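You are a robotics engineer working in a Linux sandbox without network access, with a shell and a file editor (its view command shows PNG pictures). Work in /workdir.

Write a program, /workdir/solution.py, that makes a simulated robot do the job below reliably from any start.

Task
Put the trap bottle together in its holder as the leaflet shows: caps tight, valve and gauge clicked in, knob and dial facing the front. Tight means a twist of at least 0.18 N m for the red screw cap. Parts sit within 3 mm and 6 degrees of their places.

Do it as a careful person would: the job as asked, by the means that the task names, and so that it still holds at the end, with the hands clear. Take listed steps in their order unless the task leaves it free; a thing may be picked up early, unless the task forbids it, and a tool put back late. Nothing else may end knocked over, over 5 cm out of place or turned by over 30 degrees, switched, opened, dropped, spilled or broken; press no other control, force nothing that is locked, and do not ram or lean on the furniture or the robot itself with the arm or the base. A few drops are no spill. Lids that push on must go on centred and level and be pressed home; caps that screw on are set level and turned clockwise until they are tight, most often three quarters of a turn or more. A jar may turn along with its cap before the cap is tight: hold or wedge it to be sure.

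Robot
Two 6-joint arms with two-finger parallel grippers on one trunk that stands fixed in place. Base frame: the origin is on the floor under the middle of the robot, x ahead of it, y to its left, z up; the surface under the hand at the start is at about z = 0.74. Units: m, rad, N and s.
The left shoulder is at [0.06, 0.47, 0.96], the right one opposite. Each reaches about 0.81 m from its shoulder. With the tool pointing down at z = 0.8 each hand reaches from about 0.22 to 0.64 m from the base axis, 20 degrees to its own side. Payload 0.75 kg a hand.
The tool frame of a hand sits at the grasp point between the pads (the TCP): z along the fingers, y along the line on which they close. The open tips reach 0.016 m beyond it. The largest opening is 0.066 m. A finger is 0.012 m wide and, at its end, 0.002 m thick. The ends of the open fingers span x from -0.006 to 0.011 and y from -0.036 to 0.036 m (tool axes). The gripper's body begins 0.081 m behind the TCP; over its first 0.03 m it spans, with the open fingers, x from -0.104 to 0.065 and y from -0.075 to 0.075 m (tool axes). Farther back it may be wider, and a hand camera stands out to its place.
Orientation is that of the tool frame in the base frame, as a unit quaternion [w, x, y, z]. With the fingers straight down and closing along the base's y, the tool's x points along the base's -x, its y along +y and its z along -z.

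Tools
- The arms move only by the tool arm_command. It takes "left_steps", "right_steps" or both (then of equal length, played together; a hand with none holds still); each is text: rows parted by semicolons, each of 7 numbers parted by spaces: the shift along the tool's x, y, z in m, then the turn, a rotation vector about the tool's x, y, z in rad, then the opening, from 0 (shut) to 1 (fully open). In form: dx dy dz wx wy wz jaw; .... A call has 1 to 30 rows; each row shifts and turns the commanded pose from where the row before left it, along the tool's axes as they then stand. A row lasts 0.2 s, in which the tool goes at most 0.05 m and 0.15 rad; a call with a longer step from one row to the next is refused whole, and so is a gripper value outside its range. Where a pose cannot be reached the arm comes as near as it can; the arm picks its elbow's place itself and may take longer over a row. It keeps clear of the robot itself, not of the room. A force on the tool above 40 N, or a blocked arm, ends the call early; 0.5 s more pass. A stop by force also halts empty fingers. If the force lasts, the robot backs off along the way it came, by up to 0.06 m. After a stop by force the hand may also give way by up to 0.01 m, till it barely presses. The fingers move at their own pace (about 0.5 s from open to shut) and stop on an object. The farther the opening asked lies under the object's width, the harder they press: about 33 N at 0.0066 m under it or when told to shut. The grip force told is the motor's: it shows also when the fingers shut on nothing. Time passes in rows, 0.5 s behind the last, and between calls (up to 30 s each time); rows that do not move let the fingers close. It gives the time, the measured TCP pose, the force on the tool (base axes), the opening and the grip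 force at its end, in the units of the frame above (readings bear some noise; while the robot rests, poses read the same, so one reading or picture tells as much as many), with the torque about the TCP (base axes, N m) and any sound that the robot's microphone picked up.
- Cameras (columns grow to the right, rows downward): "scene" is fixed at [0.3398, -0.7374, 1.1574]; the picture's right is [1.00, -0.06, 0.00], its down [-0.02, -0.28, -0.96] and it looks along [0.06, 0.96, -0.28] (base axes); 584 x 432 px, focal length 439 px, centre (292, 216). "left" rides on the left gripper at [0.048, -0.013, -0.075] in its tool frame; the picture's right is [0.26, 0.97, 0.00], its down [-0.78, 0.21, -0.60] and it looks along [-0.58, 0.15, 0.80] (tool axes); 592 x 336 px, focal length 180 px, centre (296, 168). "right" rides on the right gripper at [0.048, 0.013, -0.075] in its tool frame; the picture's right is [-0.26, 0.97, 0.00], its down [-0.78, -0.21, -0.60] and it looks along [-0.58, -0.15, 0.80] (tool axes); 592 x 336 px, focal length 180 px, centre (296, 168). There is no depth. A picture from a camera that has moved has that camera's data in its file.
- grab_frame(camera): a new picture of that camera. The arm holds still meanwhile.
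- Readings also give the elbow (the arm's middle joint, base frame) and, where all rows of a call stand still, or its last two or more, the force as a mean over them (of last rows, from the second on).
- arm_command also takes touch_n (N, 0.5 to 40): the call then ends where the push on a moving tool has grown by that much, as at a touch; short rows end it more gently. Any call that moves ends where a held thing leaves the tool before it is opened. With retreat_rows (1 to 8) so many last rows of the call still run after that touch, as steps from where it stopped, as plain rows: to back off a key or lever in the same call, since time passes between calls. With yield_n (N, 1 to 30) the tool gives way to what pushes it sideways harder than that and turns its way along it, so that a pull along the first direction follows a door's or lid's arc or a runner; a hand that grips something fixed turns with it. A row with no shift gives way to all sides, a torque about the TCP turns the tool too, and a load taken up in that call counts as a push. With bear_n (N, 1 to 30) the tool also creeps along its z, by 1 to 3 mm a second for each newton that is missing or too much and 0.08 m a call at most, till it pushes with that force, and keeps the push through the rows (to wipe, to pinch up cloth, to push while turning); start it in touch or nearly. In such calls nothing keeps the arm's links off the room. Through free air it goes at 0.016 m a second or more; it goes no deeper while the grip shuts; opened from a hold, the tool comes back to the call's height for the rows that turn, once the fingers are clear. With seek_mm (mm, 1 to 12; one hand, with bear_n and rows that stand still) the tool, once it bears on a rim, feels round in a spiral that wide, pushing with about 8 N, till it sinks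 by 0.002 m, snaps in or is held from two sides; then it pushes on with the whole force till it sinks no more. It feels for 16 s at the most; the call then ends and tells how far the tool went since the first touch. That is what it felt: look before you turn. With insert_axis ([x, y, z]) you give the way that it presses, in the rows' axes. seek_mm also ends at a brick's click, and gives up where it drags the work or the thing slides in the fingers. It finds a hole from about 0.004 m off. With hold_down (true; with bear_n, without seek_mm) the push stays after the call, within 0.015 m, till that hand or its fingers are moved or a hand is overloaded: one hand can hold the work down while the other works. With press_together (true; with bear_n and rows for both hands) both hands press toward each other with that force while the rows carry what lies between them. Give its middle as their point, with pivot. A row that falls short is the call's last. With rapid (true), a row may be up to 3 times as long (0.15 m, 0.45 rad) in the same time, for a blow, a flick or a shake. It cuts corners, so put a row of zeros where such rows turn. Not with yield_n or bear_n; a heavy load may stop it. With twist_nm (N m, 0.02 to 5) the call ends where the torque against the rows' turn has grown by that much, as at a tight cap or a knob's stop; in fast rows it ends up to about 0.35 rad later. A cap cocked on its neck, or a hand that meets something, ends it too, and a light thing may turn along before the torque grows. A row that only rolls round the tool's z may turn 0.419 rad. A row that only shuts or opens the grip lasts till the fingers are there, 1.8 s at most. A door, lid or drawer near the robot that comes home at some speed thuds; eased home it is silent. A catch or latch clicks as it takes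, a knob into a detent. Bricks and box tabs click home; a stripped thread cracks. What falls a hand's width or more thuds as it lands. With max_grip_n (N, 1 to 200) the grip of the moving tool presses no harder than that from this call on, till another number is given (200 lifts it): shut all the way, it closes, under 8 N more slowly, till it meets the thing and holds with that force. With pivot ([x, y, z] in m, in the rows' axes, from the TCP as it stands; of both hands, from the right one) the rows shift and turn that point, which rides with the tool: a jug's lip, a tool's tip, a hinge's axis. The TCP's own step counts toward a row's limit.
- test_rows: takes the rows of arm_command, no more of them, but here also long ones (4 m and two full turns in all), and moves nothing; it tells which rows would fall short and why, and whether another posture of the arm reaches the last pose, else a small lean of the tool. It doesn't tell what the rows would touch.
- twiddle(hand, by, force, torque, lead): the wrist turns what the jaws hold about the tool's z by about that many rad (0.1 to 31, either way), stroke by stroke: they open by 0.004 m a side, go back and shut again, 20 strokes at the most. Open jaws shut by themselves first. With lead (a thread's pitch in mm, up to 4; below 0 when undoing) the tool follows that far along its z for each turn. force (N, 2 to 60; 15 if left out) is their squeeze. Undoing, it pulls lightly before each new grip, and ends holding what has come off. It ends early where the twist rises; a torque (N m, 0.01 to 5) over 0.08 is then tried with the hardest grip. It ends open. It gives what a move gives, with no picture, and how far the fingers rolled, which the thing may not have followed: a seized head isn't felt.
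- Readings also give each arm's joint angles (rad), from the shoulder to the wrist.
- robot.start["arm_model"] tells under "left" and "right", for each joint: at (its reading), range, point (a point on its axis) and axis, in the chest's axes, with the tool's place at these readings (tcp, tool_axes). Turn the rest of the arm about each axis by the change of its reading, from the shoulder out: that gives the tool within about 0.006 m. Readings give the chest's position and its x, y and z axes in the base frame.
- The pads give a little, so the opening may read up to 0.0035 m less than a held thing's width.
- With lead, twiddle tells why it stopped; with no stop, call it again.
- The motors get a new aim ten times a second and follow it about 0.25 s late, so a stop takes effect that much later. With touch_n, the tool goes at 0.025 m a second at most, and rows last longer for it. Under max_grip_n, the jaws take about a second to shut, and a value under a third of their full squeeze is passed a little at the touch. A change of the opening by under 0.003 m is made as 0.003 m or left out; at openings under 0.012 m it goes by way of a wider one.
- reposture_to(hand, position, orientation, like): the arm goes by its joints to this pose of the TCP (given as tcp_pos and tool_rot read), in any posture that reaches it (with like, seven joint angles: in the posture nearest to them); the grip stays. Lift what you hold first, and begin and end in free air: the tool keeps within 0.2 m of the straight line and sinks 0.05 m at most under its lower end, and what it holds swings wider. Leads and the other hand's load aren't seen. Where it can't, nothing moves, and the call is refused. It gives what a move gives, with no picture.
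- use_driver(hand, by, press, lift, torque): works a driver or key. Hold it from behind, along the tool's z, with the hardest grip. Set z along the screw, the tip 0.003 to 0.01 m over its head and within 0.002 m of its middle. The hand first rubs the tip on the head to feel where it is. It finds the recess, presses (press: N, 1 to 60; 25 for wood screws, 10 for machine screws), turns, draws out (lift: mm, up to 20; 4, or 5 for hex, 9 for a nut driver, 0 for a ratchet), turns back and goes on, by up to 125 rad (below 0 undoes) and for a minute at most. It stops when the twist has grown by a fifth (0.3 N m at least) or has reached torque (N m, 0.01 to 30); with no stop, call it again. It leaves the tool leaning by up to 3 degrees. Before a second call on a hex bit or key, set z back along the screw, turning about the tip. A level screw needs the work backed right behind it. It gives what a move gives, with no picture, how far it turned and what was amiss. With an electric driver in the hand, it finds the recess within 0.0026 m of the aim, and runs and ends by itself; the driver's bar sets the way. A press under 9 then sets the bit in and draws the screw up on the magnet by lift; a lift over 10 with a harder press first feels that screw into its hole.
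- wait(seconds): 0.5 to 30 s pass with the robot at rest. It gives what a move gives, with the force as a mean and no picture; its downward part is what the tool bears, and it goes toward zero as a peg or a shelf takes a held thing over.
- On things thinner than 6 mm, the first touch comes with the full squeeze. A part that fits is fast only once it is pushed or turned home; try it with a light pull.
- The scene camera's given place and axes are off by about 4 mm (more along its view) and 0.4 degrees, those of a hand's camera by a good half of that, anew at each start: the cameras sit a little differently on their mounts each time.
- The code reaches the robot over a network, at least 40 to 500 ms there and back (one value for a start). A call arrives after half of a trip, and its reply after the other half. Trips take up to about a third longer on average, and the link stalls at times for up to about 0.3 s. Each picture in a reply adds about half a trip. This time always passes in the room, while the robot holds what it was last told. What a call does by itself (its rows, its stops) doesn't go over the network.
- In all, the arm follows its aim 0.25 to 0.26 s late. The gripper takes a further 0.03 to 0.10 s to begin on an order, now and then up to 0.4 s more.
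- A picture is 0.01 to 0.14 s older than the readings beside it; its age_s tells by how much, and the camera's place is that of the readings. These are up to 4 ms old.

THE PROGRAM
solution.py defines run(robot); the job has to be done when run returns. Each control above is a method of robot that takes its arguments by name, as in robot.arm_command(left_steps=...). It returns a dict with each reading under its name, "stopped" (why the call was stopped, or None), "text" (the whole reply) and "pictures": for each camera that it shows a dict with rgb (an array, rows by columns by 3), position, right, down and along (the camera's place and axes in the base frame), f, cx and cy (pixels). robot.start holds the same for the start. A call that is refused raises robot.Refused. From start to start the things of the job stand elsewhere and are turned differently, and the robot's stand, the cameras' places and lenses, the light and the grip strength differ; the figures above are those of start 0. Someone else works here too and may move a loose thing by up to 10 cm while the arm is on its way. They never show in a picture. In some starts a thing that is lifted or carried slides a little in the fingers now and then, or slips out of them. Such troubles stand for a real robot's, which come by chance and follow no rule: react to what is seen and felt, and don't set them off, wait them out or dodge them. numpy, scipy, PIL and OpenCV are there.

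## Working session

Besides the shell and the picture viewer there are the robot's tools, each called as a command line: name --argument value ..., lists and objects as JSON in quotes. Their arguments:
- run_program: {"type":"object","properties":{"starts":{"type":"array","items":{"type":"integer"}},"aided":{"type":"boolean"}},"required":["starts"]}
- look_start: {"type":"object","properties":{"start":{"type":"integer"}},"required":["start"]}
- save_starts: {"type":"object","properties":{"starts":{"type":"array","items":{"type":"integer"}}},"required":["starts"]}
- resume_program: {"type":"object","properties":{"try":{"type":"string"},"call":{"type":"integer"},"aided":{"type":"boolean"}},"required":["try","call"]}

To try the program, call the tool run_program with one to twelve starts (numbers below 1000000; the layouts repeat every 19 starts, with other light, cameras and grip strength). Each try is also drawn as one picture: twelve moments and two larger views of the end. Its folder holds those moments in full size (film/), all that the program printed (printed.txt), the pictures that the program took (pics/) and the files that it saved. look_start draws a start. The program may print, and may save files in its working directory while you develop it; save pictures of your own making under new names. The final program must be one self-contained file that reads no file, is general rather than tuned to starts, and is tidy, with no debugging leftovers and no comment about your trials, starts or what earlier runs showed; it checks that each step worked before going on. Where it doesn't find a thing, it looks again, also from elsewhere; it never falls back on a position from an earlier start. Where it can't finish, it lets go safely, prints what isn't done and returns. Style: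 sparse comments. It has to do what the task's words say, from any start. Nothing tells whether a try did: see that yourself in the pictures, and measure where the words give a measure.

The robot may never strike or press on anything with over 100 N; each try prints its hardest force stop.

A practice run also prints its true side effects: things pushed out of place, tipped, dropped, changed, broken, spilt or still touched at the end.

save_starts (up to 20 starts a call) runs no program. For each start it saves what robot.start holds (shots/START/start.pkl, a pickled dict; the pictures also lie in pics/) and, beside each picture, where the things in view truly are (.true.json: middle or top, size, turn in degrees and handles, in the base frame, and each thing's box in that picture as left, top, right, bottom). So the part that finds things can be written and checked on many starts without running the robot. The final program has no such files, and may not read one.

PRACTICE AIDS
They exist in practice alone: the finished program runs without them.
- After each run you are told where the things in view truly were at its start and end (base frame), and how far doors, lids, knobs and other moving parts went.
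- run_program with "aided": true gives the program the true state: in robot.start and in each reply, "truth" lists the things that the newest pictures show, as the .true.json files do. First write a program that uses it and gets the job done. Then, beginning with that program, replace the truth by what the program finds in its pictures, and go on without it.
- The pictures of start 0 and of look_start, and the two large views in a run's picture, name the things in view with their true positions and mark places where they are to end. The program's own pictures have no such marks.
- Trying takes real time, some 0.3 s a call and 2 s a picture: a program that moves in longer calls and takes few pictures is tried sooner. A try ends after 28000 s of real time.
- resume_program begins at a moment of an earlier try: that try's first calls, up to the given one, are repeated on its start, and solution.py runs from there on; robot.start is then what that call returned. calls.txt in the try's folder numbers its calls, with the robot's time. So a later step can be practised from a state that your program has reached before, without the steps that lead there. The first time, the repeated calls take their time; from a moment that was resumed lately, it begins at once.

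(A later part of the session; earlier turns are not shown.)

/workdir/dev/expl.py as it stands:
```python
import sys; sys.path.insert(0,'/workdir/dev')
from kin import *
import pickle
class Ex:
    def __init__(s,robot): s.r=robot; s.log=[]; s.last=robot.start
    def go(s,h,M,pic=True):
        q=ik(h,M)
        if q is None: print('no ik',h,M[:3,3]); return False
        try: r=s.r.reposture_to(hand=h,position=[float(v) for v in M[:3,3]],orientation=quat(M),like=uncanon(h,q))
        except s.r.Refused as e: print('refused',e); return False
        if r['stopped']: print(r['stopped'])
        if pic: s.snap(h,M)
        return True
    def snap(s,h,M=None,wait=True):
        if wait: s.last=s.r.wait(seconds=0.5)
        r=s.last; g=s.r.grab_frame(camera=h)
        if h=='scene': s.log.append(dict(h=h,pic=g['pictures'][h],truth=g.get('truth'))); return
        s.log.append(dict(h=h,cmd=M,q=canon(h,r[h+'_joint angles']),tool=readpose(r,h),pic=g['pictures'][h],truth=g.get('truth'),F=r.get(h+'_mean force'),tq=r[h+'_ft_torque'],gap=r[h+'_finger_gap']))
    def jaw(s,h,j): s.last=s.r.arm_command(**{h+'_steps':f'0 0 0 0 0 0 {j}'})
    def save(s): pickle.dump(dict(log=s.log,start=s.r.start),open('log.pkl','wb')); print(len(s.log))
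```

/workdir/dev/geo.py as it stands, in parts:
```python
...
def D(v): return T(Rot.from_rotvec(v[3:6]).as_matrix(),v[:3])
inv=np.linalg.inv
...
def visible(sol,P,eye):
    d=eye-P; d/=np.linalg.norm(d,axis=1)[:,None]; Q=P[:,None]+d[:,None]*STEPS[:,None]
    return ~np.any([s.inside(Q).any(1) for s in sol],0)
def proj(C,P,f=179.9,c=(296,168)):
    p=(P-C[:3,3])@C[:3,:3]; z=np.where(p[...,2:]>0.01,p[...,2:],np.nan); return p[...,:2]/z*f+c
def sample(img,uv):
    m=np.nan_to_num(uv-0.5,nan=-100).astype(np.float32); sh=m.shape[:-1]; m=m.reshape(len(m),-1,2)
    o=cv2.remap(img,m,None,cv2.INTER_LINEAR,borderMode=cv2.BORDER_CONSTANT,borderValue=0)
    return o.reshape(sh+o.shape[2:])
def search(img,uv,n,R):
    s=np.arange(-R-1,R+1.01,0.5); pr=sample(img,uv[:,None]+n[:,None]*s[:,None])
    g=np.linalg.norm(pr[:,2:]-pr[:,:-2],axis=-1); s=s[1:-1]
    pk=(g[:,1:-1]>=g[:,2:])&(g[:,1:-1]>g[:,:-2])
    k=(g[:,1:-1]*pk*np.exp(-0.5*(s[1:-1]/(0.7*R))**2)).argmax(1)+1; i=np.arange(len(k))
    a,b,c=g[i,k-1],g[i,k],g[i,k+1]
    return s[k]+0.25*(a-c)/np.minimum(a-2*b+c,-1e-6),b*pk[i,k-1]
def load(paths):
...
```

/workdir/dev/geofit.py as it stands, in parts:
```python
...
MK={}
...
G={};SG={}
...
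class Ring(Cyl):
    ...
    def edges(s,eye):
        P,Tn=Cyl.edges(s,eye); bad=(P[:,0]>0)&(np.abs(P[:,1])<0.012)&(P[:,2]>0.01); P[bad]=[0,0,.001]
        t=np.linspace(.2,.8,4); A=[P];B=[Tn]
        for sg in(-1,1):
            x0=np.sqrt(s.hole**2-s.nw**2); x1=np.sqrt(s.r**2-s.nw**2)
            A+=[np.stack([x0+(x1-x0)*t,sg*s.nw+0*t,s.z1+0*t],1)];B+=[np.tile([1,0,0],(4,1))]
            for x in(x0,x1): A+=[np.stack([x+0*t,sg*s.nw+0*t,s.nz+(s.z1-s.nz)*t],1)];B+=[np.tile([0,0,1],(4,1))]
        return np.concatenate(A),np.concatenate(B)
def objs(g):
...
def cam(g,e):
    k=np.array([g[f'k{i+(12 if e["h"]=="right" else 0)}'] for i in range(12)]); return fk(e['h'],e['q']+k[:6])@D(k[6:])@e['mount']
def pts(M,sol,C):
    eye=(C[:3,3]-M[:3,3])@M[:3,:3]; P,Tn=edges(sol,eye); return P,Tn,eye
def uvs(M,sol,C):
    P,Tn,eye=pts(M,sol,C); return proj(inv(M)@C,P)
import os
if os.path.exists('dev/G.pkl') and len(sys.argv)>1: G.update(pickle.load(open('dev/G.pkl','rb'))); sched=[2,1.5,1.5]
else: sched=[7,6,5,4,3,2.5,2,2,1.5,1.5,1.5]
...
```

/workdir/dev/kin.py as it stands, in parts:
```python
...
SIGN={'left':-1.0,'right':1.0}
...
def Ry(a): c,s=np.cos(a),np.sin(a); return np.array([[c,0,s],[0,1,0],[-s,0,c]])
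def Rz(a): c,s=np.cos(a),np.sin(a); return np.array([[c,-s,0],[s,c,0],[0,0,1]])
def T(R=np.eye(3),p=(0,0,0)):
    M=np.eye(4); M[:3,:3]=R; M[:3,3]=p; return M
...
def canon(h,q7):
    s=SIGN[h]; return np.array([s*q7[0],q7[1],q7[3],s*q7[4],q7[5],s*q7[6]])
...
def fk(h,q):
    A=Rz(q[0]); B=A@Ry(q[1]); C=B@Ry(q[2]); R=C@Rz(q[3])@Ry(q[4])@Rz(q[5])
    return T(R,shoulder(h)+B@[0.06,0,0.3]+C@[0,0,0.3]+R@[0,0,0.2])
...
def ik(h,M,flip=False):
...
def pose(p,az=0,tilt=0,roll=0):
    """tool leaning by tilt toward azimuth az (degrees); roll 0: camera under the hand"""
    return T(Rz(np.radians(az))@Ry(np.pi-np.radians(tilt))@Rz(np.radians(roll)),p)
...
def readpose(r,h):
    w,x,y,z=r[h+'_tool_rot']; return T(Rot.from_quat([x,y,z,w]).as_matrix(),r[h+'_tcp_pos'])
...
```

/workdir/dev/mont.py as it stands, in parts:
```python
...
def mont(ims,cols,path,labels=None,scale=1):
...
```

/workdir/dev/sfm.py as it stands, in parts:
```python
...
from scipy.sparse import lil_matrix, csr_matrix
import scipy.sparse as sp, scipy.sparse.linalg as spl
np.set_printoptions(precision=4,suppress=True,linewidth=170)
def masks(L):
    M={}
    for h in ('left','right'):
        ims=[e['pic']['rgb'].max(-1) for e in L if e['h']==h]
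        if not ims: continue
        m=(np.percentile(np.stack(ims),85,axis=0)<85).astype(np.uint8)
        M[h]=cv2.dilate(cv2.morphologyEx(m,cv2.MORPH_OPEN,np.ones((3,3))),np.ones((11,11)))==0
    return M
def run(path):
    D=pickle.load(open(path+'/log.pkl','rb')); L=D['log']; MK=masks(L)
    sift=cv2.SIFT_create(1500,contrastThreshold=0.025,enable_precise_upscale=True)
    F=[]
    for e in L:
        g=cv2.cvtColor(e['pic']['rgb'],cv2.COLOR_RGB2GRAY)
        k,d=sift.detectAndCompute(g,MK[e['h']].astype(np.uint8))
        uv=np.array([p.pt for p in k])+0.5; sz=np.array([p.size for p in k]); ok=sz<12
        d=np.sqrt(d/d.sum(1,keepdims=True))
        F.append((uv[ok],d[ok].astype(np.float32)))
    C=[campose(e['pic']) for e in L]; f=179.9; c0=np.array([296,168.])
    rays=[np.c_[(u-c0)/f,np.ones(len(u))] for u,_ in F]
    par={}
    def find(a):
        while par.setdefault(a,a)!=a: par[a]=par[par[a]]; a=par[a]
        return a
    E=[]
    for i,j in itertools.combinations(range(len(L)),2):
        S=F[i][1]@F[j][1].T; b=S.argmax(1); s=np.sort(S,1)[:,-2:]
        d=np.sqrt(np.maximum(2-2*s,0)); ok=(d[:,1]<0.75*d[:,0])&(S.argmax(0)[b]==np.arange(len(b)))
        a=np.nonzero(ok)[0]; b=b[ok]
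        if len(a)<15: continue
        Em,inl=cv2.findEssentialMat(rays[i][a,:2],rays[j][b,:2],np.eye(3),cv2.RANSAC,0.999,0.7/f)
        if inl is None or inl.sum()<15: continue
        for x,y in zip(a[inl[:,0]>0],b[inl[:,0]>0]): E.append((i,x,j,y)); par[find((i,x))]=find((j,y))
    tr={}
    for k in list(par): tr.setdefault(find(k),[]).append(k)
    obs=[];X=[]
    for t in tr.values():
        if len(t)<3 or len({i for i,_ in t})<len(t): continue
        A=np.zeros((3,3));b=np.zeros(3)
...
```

View /workdir/v/a.png

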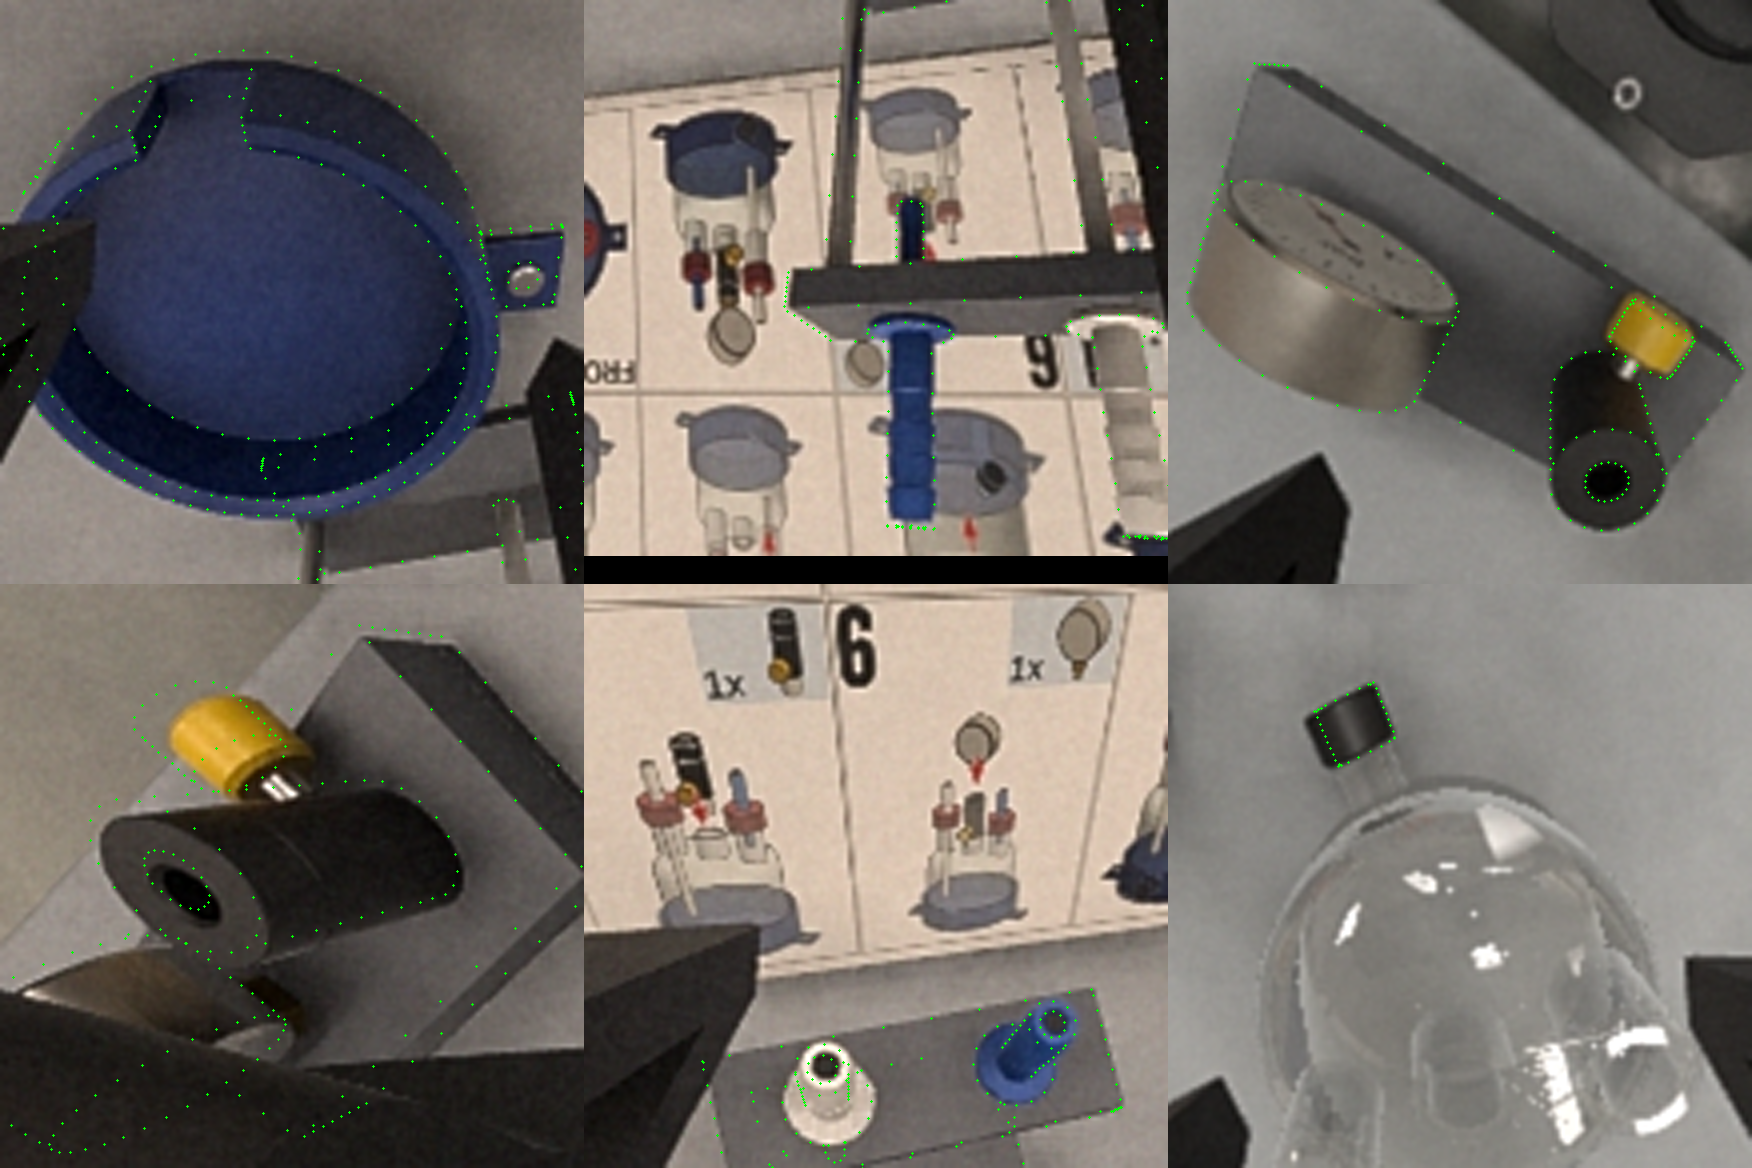

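```bash
cd /workdir; python3 - <<'E'
s=open('dev/geofit.py').read()
head=s[:s.index("import os\n")]
body='''
import scipy.sparse as sp, scipy.sparse.linalg as spl
G.update(pickle.load(open('dev/G.pkl','rb'))); G0=dict(G)
Cs=[cam(G,e) for e in L]; C0=[c.copy() for c in Cs]
names=[a for a in G if not(a[0]=='k' and a[1].isdigit())]; nv=len(L)
for R in [4,3,2.5,2,2,1.5,1.5,1.5]:
    O=objs(G); obs=[]
    for i,e in enumerate(L):
        for n,(M,sol) in O.items():
            if np.linalg.norm(M[:3,3]-Cs[i][:3,3])>0.45: continue
            P,Tn,eye=pts(M,sol,Cs[i]); Cm=inv(M)@Cs[i]; uv=proj(Cm,P); t=proj(Cm,P+1e-4*Tn)-uv; nt=np.linalg.norm(t,axis=1)
            ok=(sample(MK[e['h']],uv)>0.99)
            if ok.sum()<10: continue
            ok&=visible(sol,P,eye)
            for n2,(M2,s2) in O.items():
                if n2!=n and n2!='port' and np.linalg.norm(M2[:3,3]-M[:3,3])<0.15: A=inv(M2)@M; ok&=visible(s2,P@A[:3,:3].T+A[:3,3],A[:3,:3]@eye+A[:3,3])
            ix=np.nonzero(ok)[0]
            if len(ix)<10: continue
            nn=np.stack([-t[ix,1],t[ix,0]],1)/nt[ix,None]; d,g=search(e['img'],uv[ix],nn,R); k=g>5
            obs.append((i,n,ix[k],nn[k],uv[ix][k]+nn[k]*d[k,None],np.minimum(g[k],25)/25))
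    def res(O,Cs,only=None): return [((uvs(*O[n],Cs[i])[ix]-q)*nn).sum(1) if only is None or n in only else None for i,n,ix,nn,q,w in obs]
    r0=res(O,Cs); r=np.concatenate(r0); J=[]
    for a in names:
        g=dict(G); g[a]+=1e-5; O2=objs(g)
        r1=res(O2,Cs,[n for n in O if not np.allclose(O[n][0],O2[n][0],atol=1e-9,rtol=0) or np.abs(edges(O[n][1],np.ones(3))[0]-edges(O2[n][1],np.ones(3))[0]).max()>0])
        J.append(np.concatenate([0*a0 if b is None else (b-a0)/1e-5 for a0,b in zip(r0,r1)]))
    vi=np.concatenate([np.full(len(o[2]),o[0]) for o in obs])
    Jv=np.array([(np.concatenate(res(O,[c@D(np.eye(6)[k]*1e-5) for c in Cs]))-r)/1e-5 for k in range(6)]).T
    J=sp.hstack([sp.csr_matrix(np.array(J).T),sp.csr_matrix((Jv.ravel(),(np.repeat(np.arange(len(r)),6),(6*vi[:,None]+np.arange(6)).ravel())),shape=(len(r),6*nv))]).tocsr()
    w0=np.concatenate([o[5] for o in obs])
    sg=np.r_[[SG[a]*(1e-3 if R>2.6 and '_' in a else 0.1 if a in('c1x','c1y','c2x','c2y','sx','sy','bx','by') else 1) for a in names],np.tile([.003]*3+[.01]*3,nv)]
    dv=np.array([np.r_[(inv(a)@b)[:3,3],Rot.from_matrix((inv(a)@b)[:3,:3]).as_rotvec()] for a,b in zip(C0,Cs)])
    x0=np.r_[[G[a]-G0[a] for a in names],dv.ravel()]; d=np.zeros(len(sg))
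    for _ in range(8):
        w=w0/(1+((r+J@d)/(0.25*R))**2)**1.5/0.5**2
        H=(J.T@J.multiply(w[:,None])).toarray()+np.diag(1/sg**2); d=-np.linalg.solve(H,J.T@(w*r)+x0/sg**2)
    for a,v in zip(names,d): G[a]+=v
    Cs=[c@D(v) for c,v in zip(Cs,d[len(names):].reshape(-1,6))]
    print(R,len(r),np.median(np.abs(r)),flush=True)
cov=np.linalg.inv(H); n0=len(names)
sd=np.array([np.sqrt(np.trace(cov[n0+6*i:n0+6*i+3,n0+6*i:n0+6*i+3])) for i in range(nv)])
print({a:round(float(np.degrees(v) if a in('ha','sa','ba','pa') else v*1e3),1) for a,v in G.items() if not(a[0]=='k' and a[1].isdigit())})
pickle.dump(dict(G=G,V=[dict(h=e['h'],q=e['q'],mount=e['mount'],C=c,sd=s,cmd=e['cmd'],F=e['F']) for e,c,s in zip(L,Cs,sd)]),open('dev/G2.pkl','wb'))
for i,e in enumerate(L):
    if sd[i]<0.0005 and (i%2==0 or i>104):
        M=fk(e['h'],e['q']); Mt=Cs[i]@inv(e['mount']); print(i,e['h'][0],np.degrees(e['q']).round(0),((Cs[i]-C0[i])[:3,3]*1e3).round(1),np.degrees(Rot.from_matrix(Cs[i][:3,:3]@C0[i][:3,:3].T).as_rotvec()).round(1))
'''
open('dev/geofit2.py','w').write(head+body)
E
time python3 dev/geofit2.py
```

```text
4 61720 0.45467411912977
3 61910 0.28783043473958936
2.5 61385 0.2719764560461122
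2 61516 0.25350363552569133
2 61252 0.24648585915565763
1.5 60825 0.2360324859619171
1.5 60564 0.2320868074894047
1.5 60798 0.23266136646272062
{'hx': 481.7, 'hy': 40.0, 'ha': 180.1, 'h_r': 64.7, 'h_ri': 57.0, 'h_z': 34.1, 'h_f': 7.1, 'h_n': 11.6, 'h_nz': 6.0, 't_r': 85.5, 't_w': 12.2, 't_z': 1.4, 's_r': 75.5, 's_rr': 4.4, 's_z': 4.6, 'c1x': 349.1, 'c1y': 120.0, 'c2x': 452.0, 'c2y': 202.0, 'sx': 576.6, 'sy': 89.0, 'bx': 302.0, 'by': -61.0, 'sa': -167.6, 'ba': -175.1, 'c_r': 16.8, 'c_z': 17.6, 'c_h': 6.6, 'st_l': 55.0, 'st_w': 34.5, 'st_z': 6.4, 'tp_l': 54.6, 'tp_w': 17.8, 'tp_z0': 121.5, 'tp_z1': 130.6, 'rod_y': 48.0, 'rod_r': 3.6, 'tu_y': 25.9, 'fl_r': 11.5, 'fl_z': 133.3, 'hd_r': 5.6, 'hd_z': 171.2, 'hd_h': 2.9, 'sh_r': 3.8, 'sh_z': 100.5, 'shl_z': 14.1, 'tu_x': -0.0, 'b_l': 64.8, 'b_w': 24.9, 'b_z': 25.3, 'v_y': -34.9, 'v_x': 0.1, 'v_r': 11.6, 'v_z': 74.9, 'v_h': 4.5, 'kn_r': 8.8, 'kn_0': 17.8, 'kn_1': 27.5, 'kn_z': 37.4, 'g_y': 30.0, 'g_r': 23.8, 'g_0': -10.1, 'g_1': 10.0, 'g_z': 58.4, 'px': 484.6, 'py': -213.4, 'p_r': 11.4, 'p_0': 69.1, 'p_1': 83.1, 'p_z': 18.9, 'pa': -91.5}
34 l [-49.  36.  59.  21.  64. 135.] [-1.1  2.1 -0.5] [-0.3 -0.1  0.1]
88 r [  51.   42.   48.  -20.   69. -135.] [ 0.4  0.3 -0.1] [-0.   0.1  0.1]
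121 r [63. 32. 78. -0. 71. 63.] [-0.5 -0.6 -0.2] [ 0.  -0.1  0.1]
122 r [62. 32. 81.  0. 69. 12.] [-0.1 -0.9 -0.3] [ 0.1 -0.1  0. ]
124 r [ 60.  33.  79.   0.  70. -40.] [-0.3 -0.7 -0.7] [ 0.1 -0.1  0. ]
125 r [  59.   36.   72.    0.   73. -111.] [-0.1 -0.7 -0.3] [ 0.1 -0.1  0. ]
126 r [59. 24. 93.  0. 65. 59.] [-0.3 -0.1 -0.1] [-0.  -0.1  0. ]
127 r [58. 22. 96. -0. 63.  8.] [-0.3 -0.4 -0.6] [ 0.1 -0.1  0. ]
128 r [ 59.  26.  89.  -0.  67. 110.] [-0.8 -1.4 -1.2] [ 0.2 -0.3  0.1]
129 r [ 55.  23.  95.   0.  64. -44.] [-0.3 -0.6 -0.3] [ 0.  -0.1  0. ]
130 r [  55.   26.   89.   -0.   66. -115.] [-0.4 -0.7 -0.8] [ 0.2 -0.1 -0. ]
134 l [-50.  27.  93.  -0.  60. -50.] [-3.7 -1.  -0.8] [-0.4 -0.4 -0.1]
135 l [-50.  27.  94.  -0.  60.  -1.] [-3.7 -0.7 -1.4] [-0.5 -0.5 -0.1]
136 l [-50.  27.  94.  -0.  60.  50.] [-2.9 -0.4 -1.1] [-0.5 -0.3 -0.1]
137 l [-50.  31.  95.   0.  54.  -0.] [-3.1 -1.2 -1.7] [-0.4 -0.3 -0.2]
138 l [-47.  34.  75.  -0.  71.  -7.] [-3.6  0.6 -1.2] [-0.4 -0.5 -0. ]
139 l [-49.  38.  73.   5.  61. -31.] [-3.4  0.5 -1.1] [-0.4 -0.5 -0.1]
144 l [-44.  32.  71.  34.  44. 128.] [-1.7  1.4  0.3] [-0.2 -0.3  0.1]
145 l [-53.  32.  74.  41.  47. 116.] [-0.9  1.1  0.5] [-0.4 -0.2  0.1]
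146 l [-54.  40.  71.  33.  51. 115.] [-1.7  0.4  0.2] [-0.4 -0.2  0. ]
147 l [-54.  37.  57.  28.  67. 125.] [-1.1  2.5  0.3] [-0.5 -0.1  0.2]
real	0m49.021s
user	0m48.665s
sys	0m0.644s
```

```bash
cd /workdir; cat > dev/fitk2.py <<'E'
import sys; sys.path.insert(0,'/workdir/dev')
from geo import *
from scipy.optimize import least_squares
np.set_printoptions(precision=2,suppress=True,linewidth=170)
d=pickle.load(open('dev/G2.pkl','rb')); G=d['G']
def grav(q):
    A=Rz(q[0]); B=A@Ry(q[1]); C=B@Ry(q[2]); Dd=C@Rz(q[3]); E=Dd@Ry(q[4]); R=E@Rz(q[5])
    e=B@[0.06,0,0.3]; w=e+C@[0,0,.3]
    ms=[(0.8,e*.6,1),(0.7,(e+w)/2,2),(0.7,w+R@[-0.01,0,0.08],5)]
    ax=[A[:,2],A[:,1],A[:,1],C[:,2],Dd[:,1],R[:,2]]; pt=[0*e,0*e,e,w,w,w]
    return np.array([sum(np.cross(p-pt[j],[0,0,-9.8*m])@ax[j] for m,p,k in ms if k>=j) for j in range(6)])
for h in SIGN:
    V=[v for v in d['V'] if v['h']==h and v['sd']<0.001]
    for v in V: v['g']=grav(v['q'])
    for use in ('','g','b','gb'):
        def res(x,raw=False):
            o=[]
            for v in V:
                M=T(p=x[18:21]*('b' in use))@fk(h,v['q']+x[:6]+x[12:18]*v['g']*('g' in use))@D(x[6:12])@v['mount']; C=v['C']; P=np.array([0,0,.2,1])
                o.append(np.r_[((C-M)@P)[:3]*1e3,np.degrees(Rot.from_matrix(C[:3,:3]@M[:3,:3].T).as_rotvec())])
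            o=np.array(o); return o if raw else np.r_[(o/[.3,.3,.3,.1,.1,.1]).ravel(),x/np.r_[[.03]*6,[.003]*3,[.004]*3,[.02]*6,[.003]*3]]
        r=least_squares(res,np.zeros(21),loss='soft_l1',x_scale=.01); k=r.x
        print(h,len(V),use,np.sqrt((res(k,True)**2).mean(0)),'|',np.degrees(k[:6]),k[6:9]*1e3,np.degrees(k[9:12]),np.degrees(k[12:18]),k[18:]*1e3)
        if use=='':
            for i in range(12): G[f'k{i+12*(h=="right")}']=k[i]
pickle.dump(G,open('dev/G.pkl','wb'))
E
python3 dev/fitk2.py
```

```text
left 52  [0.65 1.53 0.76 0.16 0.17 0.22] | [-0.46 -1.04  1.61 -0.32 -2.41  1.4 ] [ 0.42 -1.22 -2.45] [ 0.13 -0.18  0.02] [0. 0. 0. 0. 0. 0.] [0. 0. 0.]
left 52 g [0.64 1.44 0.62 0.18 0.18 0.16] | [-0.45 -1.65  1.55 -0.27 -2.32  1.41] [ 0.24 -1.25 -0.91] [ 0.14 -0.2   0.02] [ 0.    0.06  0.03  1.24  0.43 -0.27] [0. 0. 0.]
left 52 b [0.59 0.57 0.67 0.13 0.09 0.09] | [-0.14 -0.1  -0.02 -0.34 -1.84  1.72] [ 0.43 -1.   -3.52] [ 0.11 -0.16  0.02] [-0. -0. -0. -0. -0. -0.] [-5.53  1.13 -1.54]
left 52 gb [0.72 0.44 0.62 0.1  0.09 0.09] | [-0.14  0.17 -0.88 -0.32 -1.87  1.72] [ 0.22 -1.01 -2.22] [ 0.11 -0.14  0.02] [-0.   -0.03  0.26  0.57  0.16  0.13] [-6.02  1.54 -0.19]
right 41  [0.31 0.35 0.32 0.08 0.11 0.05] | [-0.17  0.14 -0.36  0.47  0.79 -0.05] [ 0.06 -1.83 -2.22] [-0.04  0.09 -0.  ] [0. 0. 0. 0. 0. 0.] [0. 0. 0.]
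right 41 g [0.3  0.34 0.29 0.08 0.1  0.05] | [-0.17 -0.09 -0.26  0.47  0.77 -0.05] [-0.02 -1.83 -1.81] [-0.04  0.1  -0.  ] [ 0.    0.02 -0.02  0.17  0.18  0.2 ] [0. 0. 0.]
right 41 b [0.28 0.33 0.29 0.08 0.1  0.05] | [-0.13  0.2  -0.5   0.47  0.83 -0.02] [ 0.07 -1.8  -2.37] [-0.04  0.09 -0.  ] [-0. -0.  0. -0.  0. -0.] [ 0.01 -0.64 -0.37]
right 41 gb [0.28 0.31 0.27 0.08 0.1  0.05] | [-0.13 -0.13 -0.22  0.47  0.84 -0.02] [ 0.06 -1.8  -2.4 ] [-0.04  0.09 -0.  ] [ 0.    0.03 -0.05  0.04  0.07  0.08] [ 0.32 -0.23 -1.04]
```

```bash
cd /workdir; cat > solution.py <<'E'
import sys; sys.path.insert(0,'/workdir/dev')
from expl import *
np.set_printoptions(precision=1,suppress=True,linewidth=170)
inv=np.linalg.inv
def vec(M): return np.r_[M[:3,3],Rot.from_matrix(M[:3,:3]).as_rotvec()]
def rows(path,jaw=1):
    out=[];A=np.eye(4)
    for B in path: out.append(' '.join('%.5f'%v for v in vec(inv(A)@B))+f' {jaw}'); A=B
    return ';'.join(out)
def run(robot):
    X=Ex(robot); X.go('right',pose([.33,-.4,1.08]),False); h='left'
    def err(r,M):
        C=readpose(r,h); return np.r_[(C[:3,3]-M[:3,3])*1e3,np.degrees(Rot.from_matrix(C[:3,:3]@M[:3,:3].T).as_rotvec())*10]
    def cmd(path): return robot.arm_command(left_steps=rows(path))
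    I=np.eye(4)
    for M in (pose([.48,.04,1.0],-10,40,180),pose([.48,.06,1.0],-45,30,0)):
        X.go(h,M,False)
        for k in range(4): r=robot.wait(seconds=0.5*2**k); print('wait',err(r,M))
        for k in range(7):
            r=cmd([inv(readpose(r,h))@M]); print('int',err(r,M))
        for ax in range(3):
            o=[]
            for s in [1]*6+[-1]*12+[1]*6:
                d=np.eye(3)[ax]*s*0.0015; R=readpose(r,h)[:3,:3]
                r=cmd([T(p=R.T@d)]); o.append(err(r,M)[ax])
            print('steps',ax,np.array(o))
        for amp in (.004,.008):
          for k in range(4):
            B=inv(readpose(r,h))@M; R=M[:3,:3]
            u=R.T@np.array([.3,.6,.75])
            r=cmd([B@T(p=u*amp*a) for a in (1,1,-.75,-.75,.55,.55,-.35,-.35,.2,.2,0)]); print('dither',amp,err(r,M))
E
```

```text
(no output)
```

run_program --starts '[5]' --aided true

```text
start 5: the program ran to its end; ended at 194 s after 185 calls; force stops 0; side effects: none; picture: runs/006_start5/film.png
truly, at the start (base frame, m): three-neck bottle middle [0.484, -0.227, 0.81], turned -2.0 degrees; long dip tube middle [0.571, 0.114, 0.833], turned -78.0 degrees; short outlet tube middle [0.582, 0.064, 0.876], turned -78.0 degrees; red screw cap middle [0.452, 0.202, 0.749], turned 38.0 degrees; red screw cap middle [0.349, 0.12, 0.749], turned -97.0 degrees; vent valve middle [0.291, -0.027, 0.782], turned -85.0 degrees; vacuum gauge middle [0.304, -0.091, 0.789], turned -85.0 degrees; fitting block middle [0.302, -0.061, 0.753], turned -85.0 degrees; tube stand middle [0.577, 0.089, 0.806], turned -78.0 degrees; orange lead middle [0.359, -0.352, 0.743]; orange plug middle [0.451, -0.329, 0.746], turned 90.0 degrees; orange plug middle [0.451, -0.376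, 0.746], turned 90.0 degrees; orange plug middle [0.451, -0.424, 0.746], turned 90.0 degrees; orange lead middle [0.359, -0.447, 0.743]
truly, at the end (base frame, m): three-neck bottle middle [0.484, -0.227, 0.81], turned -2.0 degrees; long dip tube middle [0.571, 0.114, 0.833], turned -78.0 degrees; short outlet tube middle [0.582, 0.064, 0.876], turned -78.0 degrees; red screw cap middle [0.452, 0.202, 0.749], turned 38.0 degrees; red screw cap middle [0.349, 0.12, 0.749], turned -97.0 degrees; vent valve middle [0.291, -0.027, 0.782], turned -85.0 degrees; vacuum gauge middle [0.304, -0.091, 0.789], turned -85.0 degrees; tube stand middle [0.577, 0.089, 0.806], turned -78.0 degrees; fitting block middle [0.302, -0.061, 0.753], turned -85.0 degrees; orange lead middle [0.359, -0.352, 0.743]; orange lead middle [0.359, -0.447, 0.743]; leaflet middle [0.773, 0.022, 0.873], turned -79.0 degrees; orange plug middle [0.451, -0.376, 0.746], turned 90.0 degrees; orange plug middle [0.451, -0.424, 0.746], turned 90.0 degrees; orange plug middle [0.451, -0.329, 0.746], turned 90.0 degrees; orange plug middle [0.451, -0.471, 0.746], turned 90.0 degrees
wait [ -0.9   4.2 -13.3  12.3  11.    5.2]
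wait [ -0.9   4.  -13.1  12.3  11.    5.2]
wait [ -1.1   3.5 -12.7  11.2  11.1   4.8]
wait [ -1.    3.  -12.4  11.5   9.9   3.8]
int [ -0.1   2.2 -11.3  10.6   7.5   2.3]
int [ 0.6 -0.9 -6.2  3.5  4.1 -2.7]
int [ 0.6 -0.8  0.9  0.3  0.7 -1.3]
int [ 1.1 -0.7  3.6 -3.3 -2.6  1.2]
int [ 1.3 -1.6  4.  -5.3 -5.  -0.7]
int [ 0.1  0.1  0.5 -0.7 -1.4  0.9]
int [-0.1  0.2  0.4 -0.7 -1.4  0.9]
steps 0 [ -0.6  -0.7  -0.9  -0.9  -0.1   1.7   1.8   1.9   2.    2.    1.2  -0.5  -2.3  -3.9  -5.1  -5.9  -8.3 -10.  -10.1 -10.1 -10.2  -9.4  -8.5  -6.7]
steps 1 [ 0.8  1.1  0.7  1.8  4.   5.   5.   5.5  5.3  5.   4.3  3.9  2.9  1.7 -0.1 -1.5 -3.  -4.6 -4.7 -5.5 -6.  -5.4 -4.6 -3.4]
steps 2 [-0.6 -0.6 -0.9 -1.  -0.9  0.1  1.1  1.6  2.2  2.3  3.3  2.3  1.7  2.   0.   0.  -0.4 -3.9 -4.  -4.  -4.8 -4.4 -3.5 -3.3]
dither 0.004 [ 1.2  1.8  6.  -5.6 -2.   4.1]
dither 0.004 [-0.2 -0.3  2.9 -2.5 -1.6 -1. ]
dither 0.004 [ 0.4 -1.3  2.2 -2.7 -3.8 -1. ]
dither 0.004 [-1.  -0.3  0.2  0.5  3.2 -1.3]
dither 0.008 [ 1.2 -0.8 -0.3  0.4 -1.5  1.3]
dither 0.008 [ 0.  -0.6 -2.3  1.   0.6  0.2]
dither 0.008 [ 1.4  1.5 -1.1  1.5  2.1 -0.8]
dither 0.008 [-0.8  0.5 -0.8  2.4  0.5 -0.5]
wait [ -1.1  -0.8 -22.2  19.8  14.7  -3.3]
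wait [ -1.1  -0.6 -22.   19.8  14.7  -3.3]
wait [ -1.   -0.6 -21.9  19.1  13.7  -2.1]
wait [ -1.2  -0.4 -21.4  18.1  14.2  -2.4]
int [-1.5  0.4 -4.2  2.8  2.8 -1.2]
int [-1.1  1.4 -1.5  4.7  5.9  1.2]
int [ 1.8 -1.3  2.6 -4.7 -4.4  1.1]
int [ 0.8 -1.5  2.9 -5.8 -1.2  0.8]
int [ 0.4 -0.1  0.8 -2.8  0.3  1.5]
int [ 0.2  0.2  0.7 -1.3  0.9  1.7]
int [ 0.6  1.7  0.2  4.8 -2.  -1.5]
steps 0 [ 0.5  0.4  0.6  1.   2.4  4.2  4.3  4.3  4.6  4.1  3.2  2.   1.5 -0.4 -1.8 -3.7 -4.7 -6.6 -6.6 -6.7 -7.  -6.4 -5.6 -4.1]
steps 1 [ 3.2  3.7  4.2  5.6  6.5  7.9  8.2  8.3  8.6  8.7  7.9  7.1  4.9  3.2  2.4  0.5 -1.2 -2.5 -2.7 -3.  -3.1 -3.  -1.  -0.5]
steps 2 [ 0.4  0.2 -0.4 -0.7 -0.6 -0.3  0.8  1.2  2.   2.5  2.9  2.7  0.7  0.9 -0.9 -1.9 -2.  -4.9 -5.3 -5.8 -6.1 -6.  -6.2 -4.9]
dither 0.004 [ 1.8  0.5  7.6 -6.5 -6.   1.1]
dither 0.004 [ 0.1 -0.1  5.9 -2.1 -3.9  2. ]
dither 0.004 [ 0.2 -1.7  1.8 -3.2 -0.2 -2.7]
dither 0.004 [ 1.6 -0.1  0.6  1.6 -1.5  1.6]
dither 0.008 [-1.5 -0.7 -4.7  1.5  3.3 -0.5]
dither 0.008 [-0.4  1.9 -4.8  5.1  3.3  0.7]
dither 0.008 [ 0.9  0.9 -1.4  2.7  0.4  0.3]
dither 0.008 [-0.7 -0.7 -0.8  0.7  1.2 -0.2]
```

```bash
cd /workdir; cat > solution.py <<'E'
import sys; sys.path.insert(0,'/workdir/dev')
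from expl import *
inv=np.linalg.inv
def vec(M): return np.r_[M[:3,3],Rot.from_matrix(M[:3,:3]).as_rotvec()]
def run(robot):
    X=Ex(robot); X.go('right',pose([.33,-.4,1.08]),False); h='left'; log=[]
    for M in (pose([.48,.04,1.0],-10,40,180),pose([.48,.06,.95],-45,30,0)):
        X.go(h,M,False); qc=ik(h,M); Mc=M
        rng=np.random.default_rng(0)
        steps=[.002]*12+[-.002]*24+[.002]*24+[-.012,.02,-.03,.05,-.05,.01,.01,-.1,.1]
        for s in steps:
            qc=qc+s*np.array([1,1,-1,1,1,1]); N=fk(h,qc); v=vec(inv(Mc)@N); n=int(np.ceil(np.linalg.norm(v[3:])/.05+np.linalg.norm(v[:3])/.02))
            out=[]
            for k in range(n):
                B=fk(h,qc-s*np.array([1,1,-1,1,1,1])*(n-1-k)/n); out.append(' '.join('%.6f'%x for x in vec(inv(Mc)@B))+' 1'); Mc=B
            r=robot.arm_command(left_steps=';'.join(out))
            log.append((qc,canon(h,r['left_joint angles']),readpose(r,h),r['left_elbow'],r['left_contact_force'],r['left_ft_torque'],r['clock']))
    pickle.dump(log,open('log.pkl','wb'))
E
```

```text
(no output)
```

run_program --starts '[5,23]' --aided true

```text
start 5: the program ran to its end; ended at 125 s after 141 calls; force stops 0; side effects: none; picture: runs/007_start5/film.png
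truly, at the start (base frame, m): three-neck bottle middle [0.484, -0.227, 0.81], turned -2.0 degrees; long dip tube middle [0.571, 0.114, 0.833], turned -78.0 degrees; short outlet tube middle [0.582, 0.064, 0.876], turned -78.0 degrees; red screw cap middle [0.452, 0.202, 0.749], turned 38.0 degrees; red screw cap middle [0.349, 0.12, 0.749], turned -97.0 degrees; vent valve middle [0.291, -0.027, 0.782], turned -85.0 degrees; vacuum gauge middle [0.304, -0.091, 0.789], turned -85.0 degrees; fitting block middle [0.302, -0.061, 0.753], turned -85.0 degrees; tube stand middle [0.577, 0.089, 0.806], turned -78.0 degrees; orange lead middle [0.359, -0.352, 0.743]; orange plug middle [0.451, -0.329, 0.746], turned 90.0 degrees; orange plug middle [0.451, -0.376, 0.746], turned 90.0 degrees; orange plug middle [0.451, -0.424, 0.746], turned 90.0 degrees; orange lead middle [0.359, -0.447, 0.743]
truly, at the end (base frame, m): three-neck bottle middle [0.484, -0.227, 0.81], turned -2.0 degrees; long dip tube middle [0.571, 0.114, 0.833], turned -78.0 degrees; short outlet tube middle [0.582, 0.064, 0.876], turned -78.0 degrees; red screw cap middle [0.452, 0.202, 0.749], turned 38.0 degrees; red screw cap middle [0.349, 0.12, 0.749], turned -97.0 degrees; vent valve middle [0.291, -0.027, 0.782], turned -85.0 degrees; vacuum gauge middle [0.304, -0.091, 0.789], turned -85.0 degrees; tube stand middle [0.577, 0.089, 0.806], turned -78.0 degrees; fitting block middle [0.302, -0.061, 0.753], turned -85.0 degrees; leaflet middle [0.773, 0.022, 0.873], turned -79.0 degrees; orange lead middle [0.359, -0.352, 0.743]; orange lead middle [0.359, -0.447, 0.743]; orange plug middle [0.451, -0.376, 0.746], turned 90.0 degrees; orange plug middle [0.451, -0.424, 0.746], turned 90.0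 degrees; orange plug middle [0.451, -0.329, 0.746], turned 90.0 degrees; orange plug middle [0.451, -0.471, 0.746], turned 90.0 degrees

start 23: the program ran to its end; ended at 130 s after 141 calls; force stops 0; side effects: none; picture: runs/007_start23/film.png
truly, at the start (base frame, m): three-neck bottle middle [0.586, -0.018, 0.81], turned 53.0 degrees; long dip tube middle [0.633, 0.322, 0.833], turned -114.0 degrees; short outlet tube middle [0.611, 0.275, 0.876], turned -114.0 degrees; red screw cap middle [0.436, 0.422, 0.749], turned -99.0 degrees; red screw cap middle [0.467, 0.324, 0.749], turned -103.0 degrees; vent valve middle [0.376, 0.096, 0.782], turned -106.0 degrees; vacuum gauge middle [0.366, 0.031, 0.789], turned -106.0 degrees; fitting block middle [0.374, 0.06, 0.753], turned -106.0 degrees; orange lead middle [0.409, -0.202, 0.743]; orange plug middle [0.501, -0.179, 0.746], turned 90.0 degrees; orange plug middle [0.501, -0.226, 0.746], turned 90.0 degrees; tube stand middle [0.622, 0.299, 0.806], turned -114.0 degrees; orange lead middle [0.409, -0.297, 0.743]; orange plug middle [0.501, -0.274, 0.746], turned 90.0 degrees
truly, at the end (base frame, m): three-neck bottle middle [0.586, -0.018, 0.81], turned 53.0 degrees; long dip tube middle [0.633, 0.322, 0.833], turned -114.0 degrees; short outlet tube middle [0.611, 0.275, 0.876], turned -114.0 degrees; red screw cap middle [0.436, 0.422, 0.749], turned -99.0 degrees; red screw cap middle [0.467, 0.324, 0.749], turned -103.0 degrees; vent valve middle [0.376, 0.096, 0.782], turned -106.0 degrees; vacuum gauge middle [0.366, 0.031, 0.789], turned -106.0 degrees; fitting block middle [0.374, 0.06, 0.753], turned -106.0 degrees; tube stand middle [0.622, 0.299, 0.806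], turned -114.0 degrees; orange plug middle [0.501, -0.179, 0.746], turned 90.0 degrees; orange lead middle [0.409, -0.392, 0.743]; orange lead middle [0.409, -0.202, 0.743]; orange plug middle [0.501, -0.226, 0.746], turned 90.0 degrees; orange lead middle [0.409, -0.297, 0.743]; orange plug middle [0.501, -0.416, 0.746], turned 90.0 degrees; orange plug middle [0.501, -0.369, 0.746], turned 90.0 degrees
```

```bash
cd /workdir; python3 -c "import matplotlib" ; cat > dev/plot.py <<'E'
import numpy as np, cv2
def plot(series,w=580,h=220,title=''):
    im=np.full((h,w,3),255,np.uint8); lo=min(np.nanmin(s) for s in series); hi=max(np.nanmax(s) for s in series)+1e-9
    for s,c in zip(series,[(0,0,0),(220,0,0),(0,140,0),(0,0,220),(200,120,0),(160,0,160)]):
        p=np.c_[10+np.arange(len(s))/(max(len(s)-1,1))*(w-20),h-10-(np.array(s)-lo)/(hi-lo)*(h-30)].astype(np.int32)
        cv2.polylines(im,[p],False,c,1)
        for u in p: cv2.circle(im,tuple(map(int,u)),1,c,-1)
    cv2.putText(im,f'{title} [{lo:.3g},{hi:.3g}]',(5,14),0,.5,(0,0,0),1); return im
E
python3 - <<'E'
import sys; sys.path.insert(0,'/workdir/dev')
from kin import *; from mont import *; from plot import *; import pickle
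np.set_printoptions(precision=1,suppress=True,linewidth=200)
ims=[]
for s in (5,23):
    L=pickle.load(open(f'/workdir/runs/007_start{s}/log.pkl','rb'))
    qc=np.array([l[0] for l in L]); q=np.array([l[1] for l in L]); qi=np.array([ik('left',l[2]) for l in L])
    print(s); print((qc-q)[60:69].T*1e3); print((qc-q)[129:].T*1e3)
    if s==5:
      for j in range(6): ims.append(plot([(a[:60,j]-qc[0,j])*1e3 for a in (qc,q,qi)],title=f'q{j}'))
    else:
      for j in range(6): ims.append(plot([(a[69:129,j]-qc[69,j])*1e3 for a in (qc,q,qi)],title=f'q{j}'))
mont(ims,3,'/workdir/v/a.png')
E
```

```text
5
[[ -5.    1.   -1.    0.   -6.    4.    4.   -2.    4. ]
 [-21.3  -6.3 -36.3  -9.3 -36.3 -26.3 -16.3 -36.3  -4.3]
 [ -6.5 -24.5   2.5 -20.5  -3.5 -13.5 -21.5  -3.5 -30.5]
 [ -1.2   4.8  -4.2  10.8   2.8   2.8   5.8  -7.2  -1.2]
 [ -1.2   6.8  -4.2   1.8   0.8   8.8   8.8  -2.2   6.8]
 [ -5.5   2.5  -3.5  -5.5  -5.5   4.5   9.5   0.5   7.5]]
[[ -6.9   3.1  -4.9   2.1  -4.9   4.1   5.1  -3.9   5.1]
 [-23.3 -14.3 -44.3 -13.3 -40.3 -30.3 -20.3 -38.3 -13.3]
 [ -4.7 -10.7  12.3 -16.7   5.3  -6.7 -12.7   1.3 -14.7]
 [ -7.1   0.9  -5.1   4.9  -5.1   4.9   1.9   2.9   1.9]
 [-13.9  -7.9 -12.9  -1.9  -7.9   0.1  -6.9  -5.9   0.1]
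 [ -1.4   7.6  -2.4   1.6  -6.4   0.6   3.6  -9.4   8.6]]
23
[[ -6.    1.   -6.    2.   -4.    6.    2.   -2.    5. ]
 [-19.3  -8.3 -38.3  -7.3 -38.3 -26.3 -16.3 -38.3  -9.3]
 [ -4.5 -22.5   0.5 -21.5   2.5  -9.5 -19.5   1.5 -17.5]
 [  4.8   8.8   2.8   9.8   1.8   4.8   7.8  -2.2   5.8]
 [ -3.2   6.8  -2.2   5.8  -6.2  -8.2   6.8  -6.2  -0.2]
 [ -9.5   3.5 -12.5   1.5  -6.5   3.5   0.5  -4.5   7.5]]
[[ -4.9   5.1  -4.9   4.1  -2.9   5.1   3.1  -3.9   3.1]
 [-25.3 -12.3 -39.3 -10.3 -40.3 -30.3 -20.3 -44.3 -13.3]
 [ -1.7 -15.7  -1.7 -21.7   3.3  -7.7  -5.7   6.3 -12.7]
 [ -3.1  -1.1  -5.1  -2.1  -8.1  -0.1   4.9  -6.1  -4.1]
 [ -6.9  -2.9  -7.9   5.1  -5.9  -1.9  -6.9 -10.9  -3.9]
 [ -1.4   9.6  -4.4  10.6  -1.4   7.6   4.6  -6.4   4.6]]Traceback (most recent call last):
  File "<string>", line 1, in <module>
    import matplotlib
ModuleNotFoundError: No module named 'matplotlib'
```

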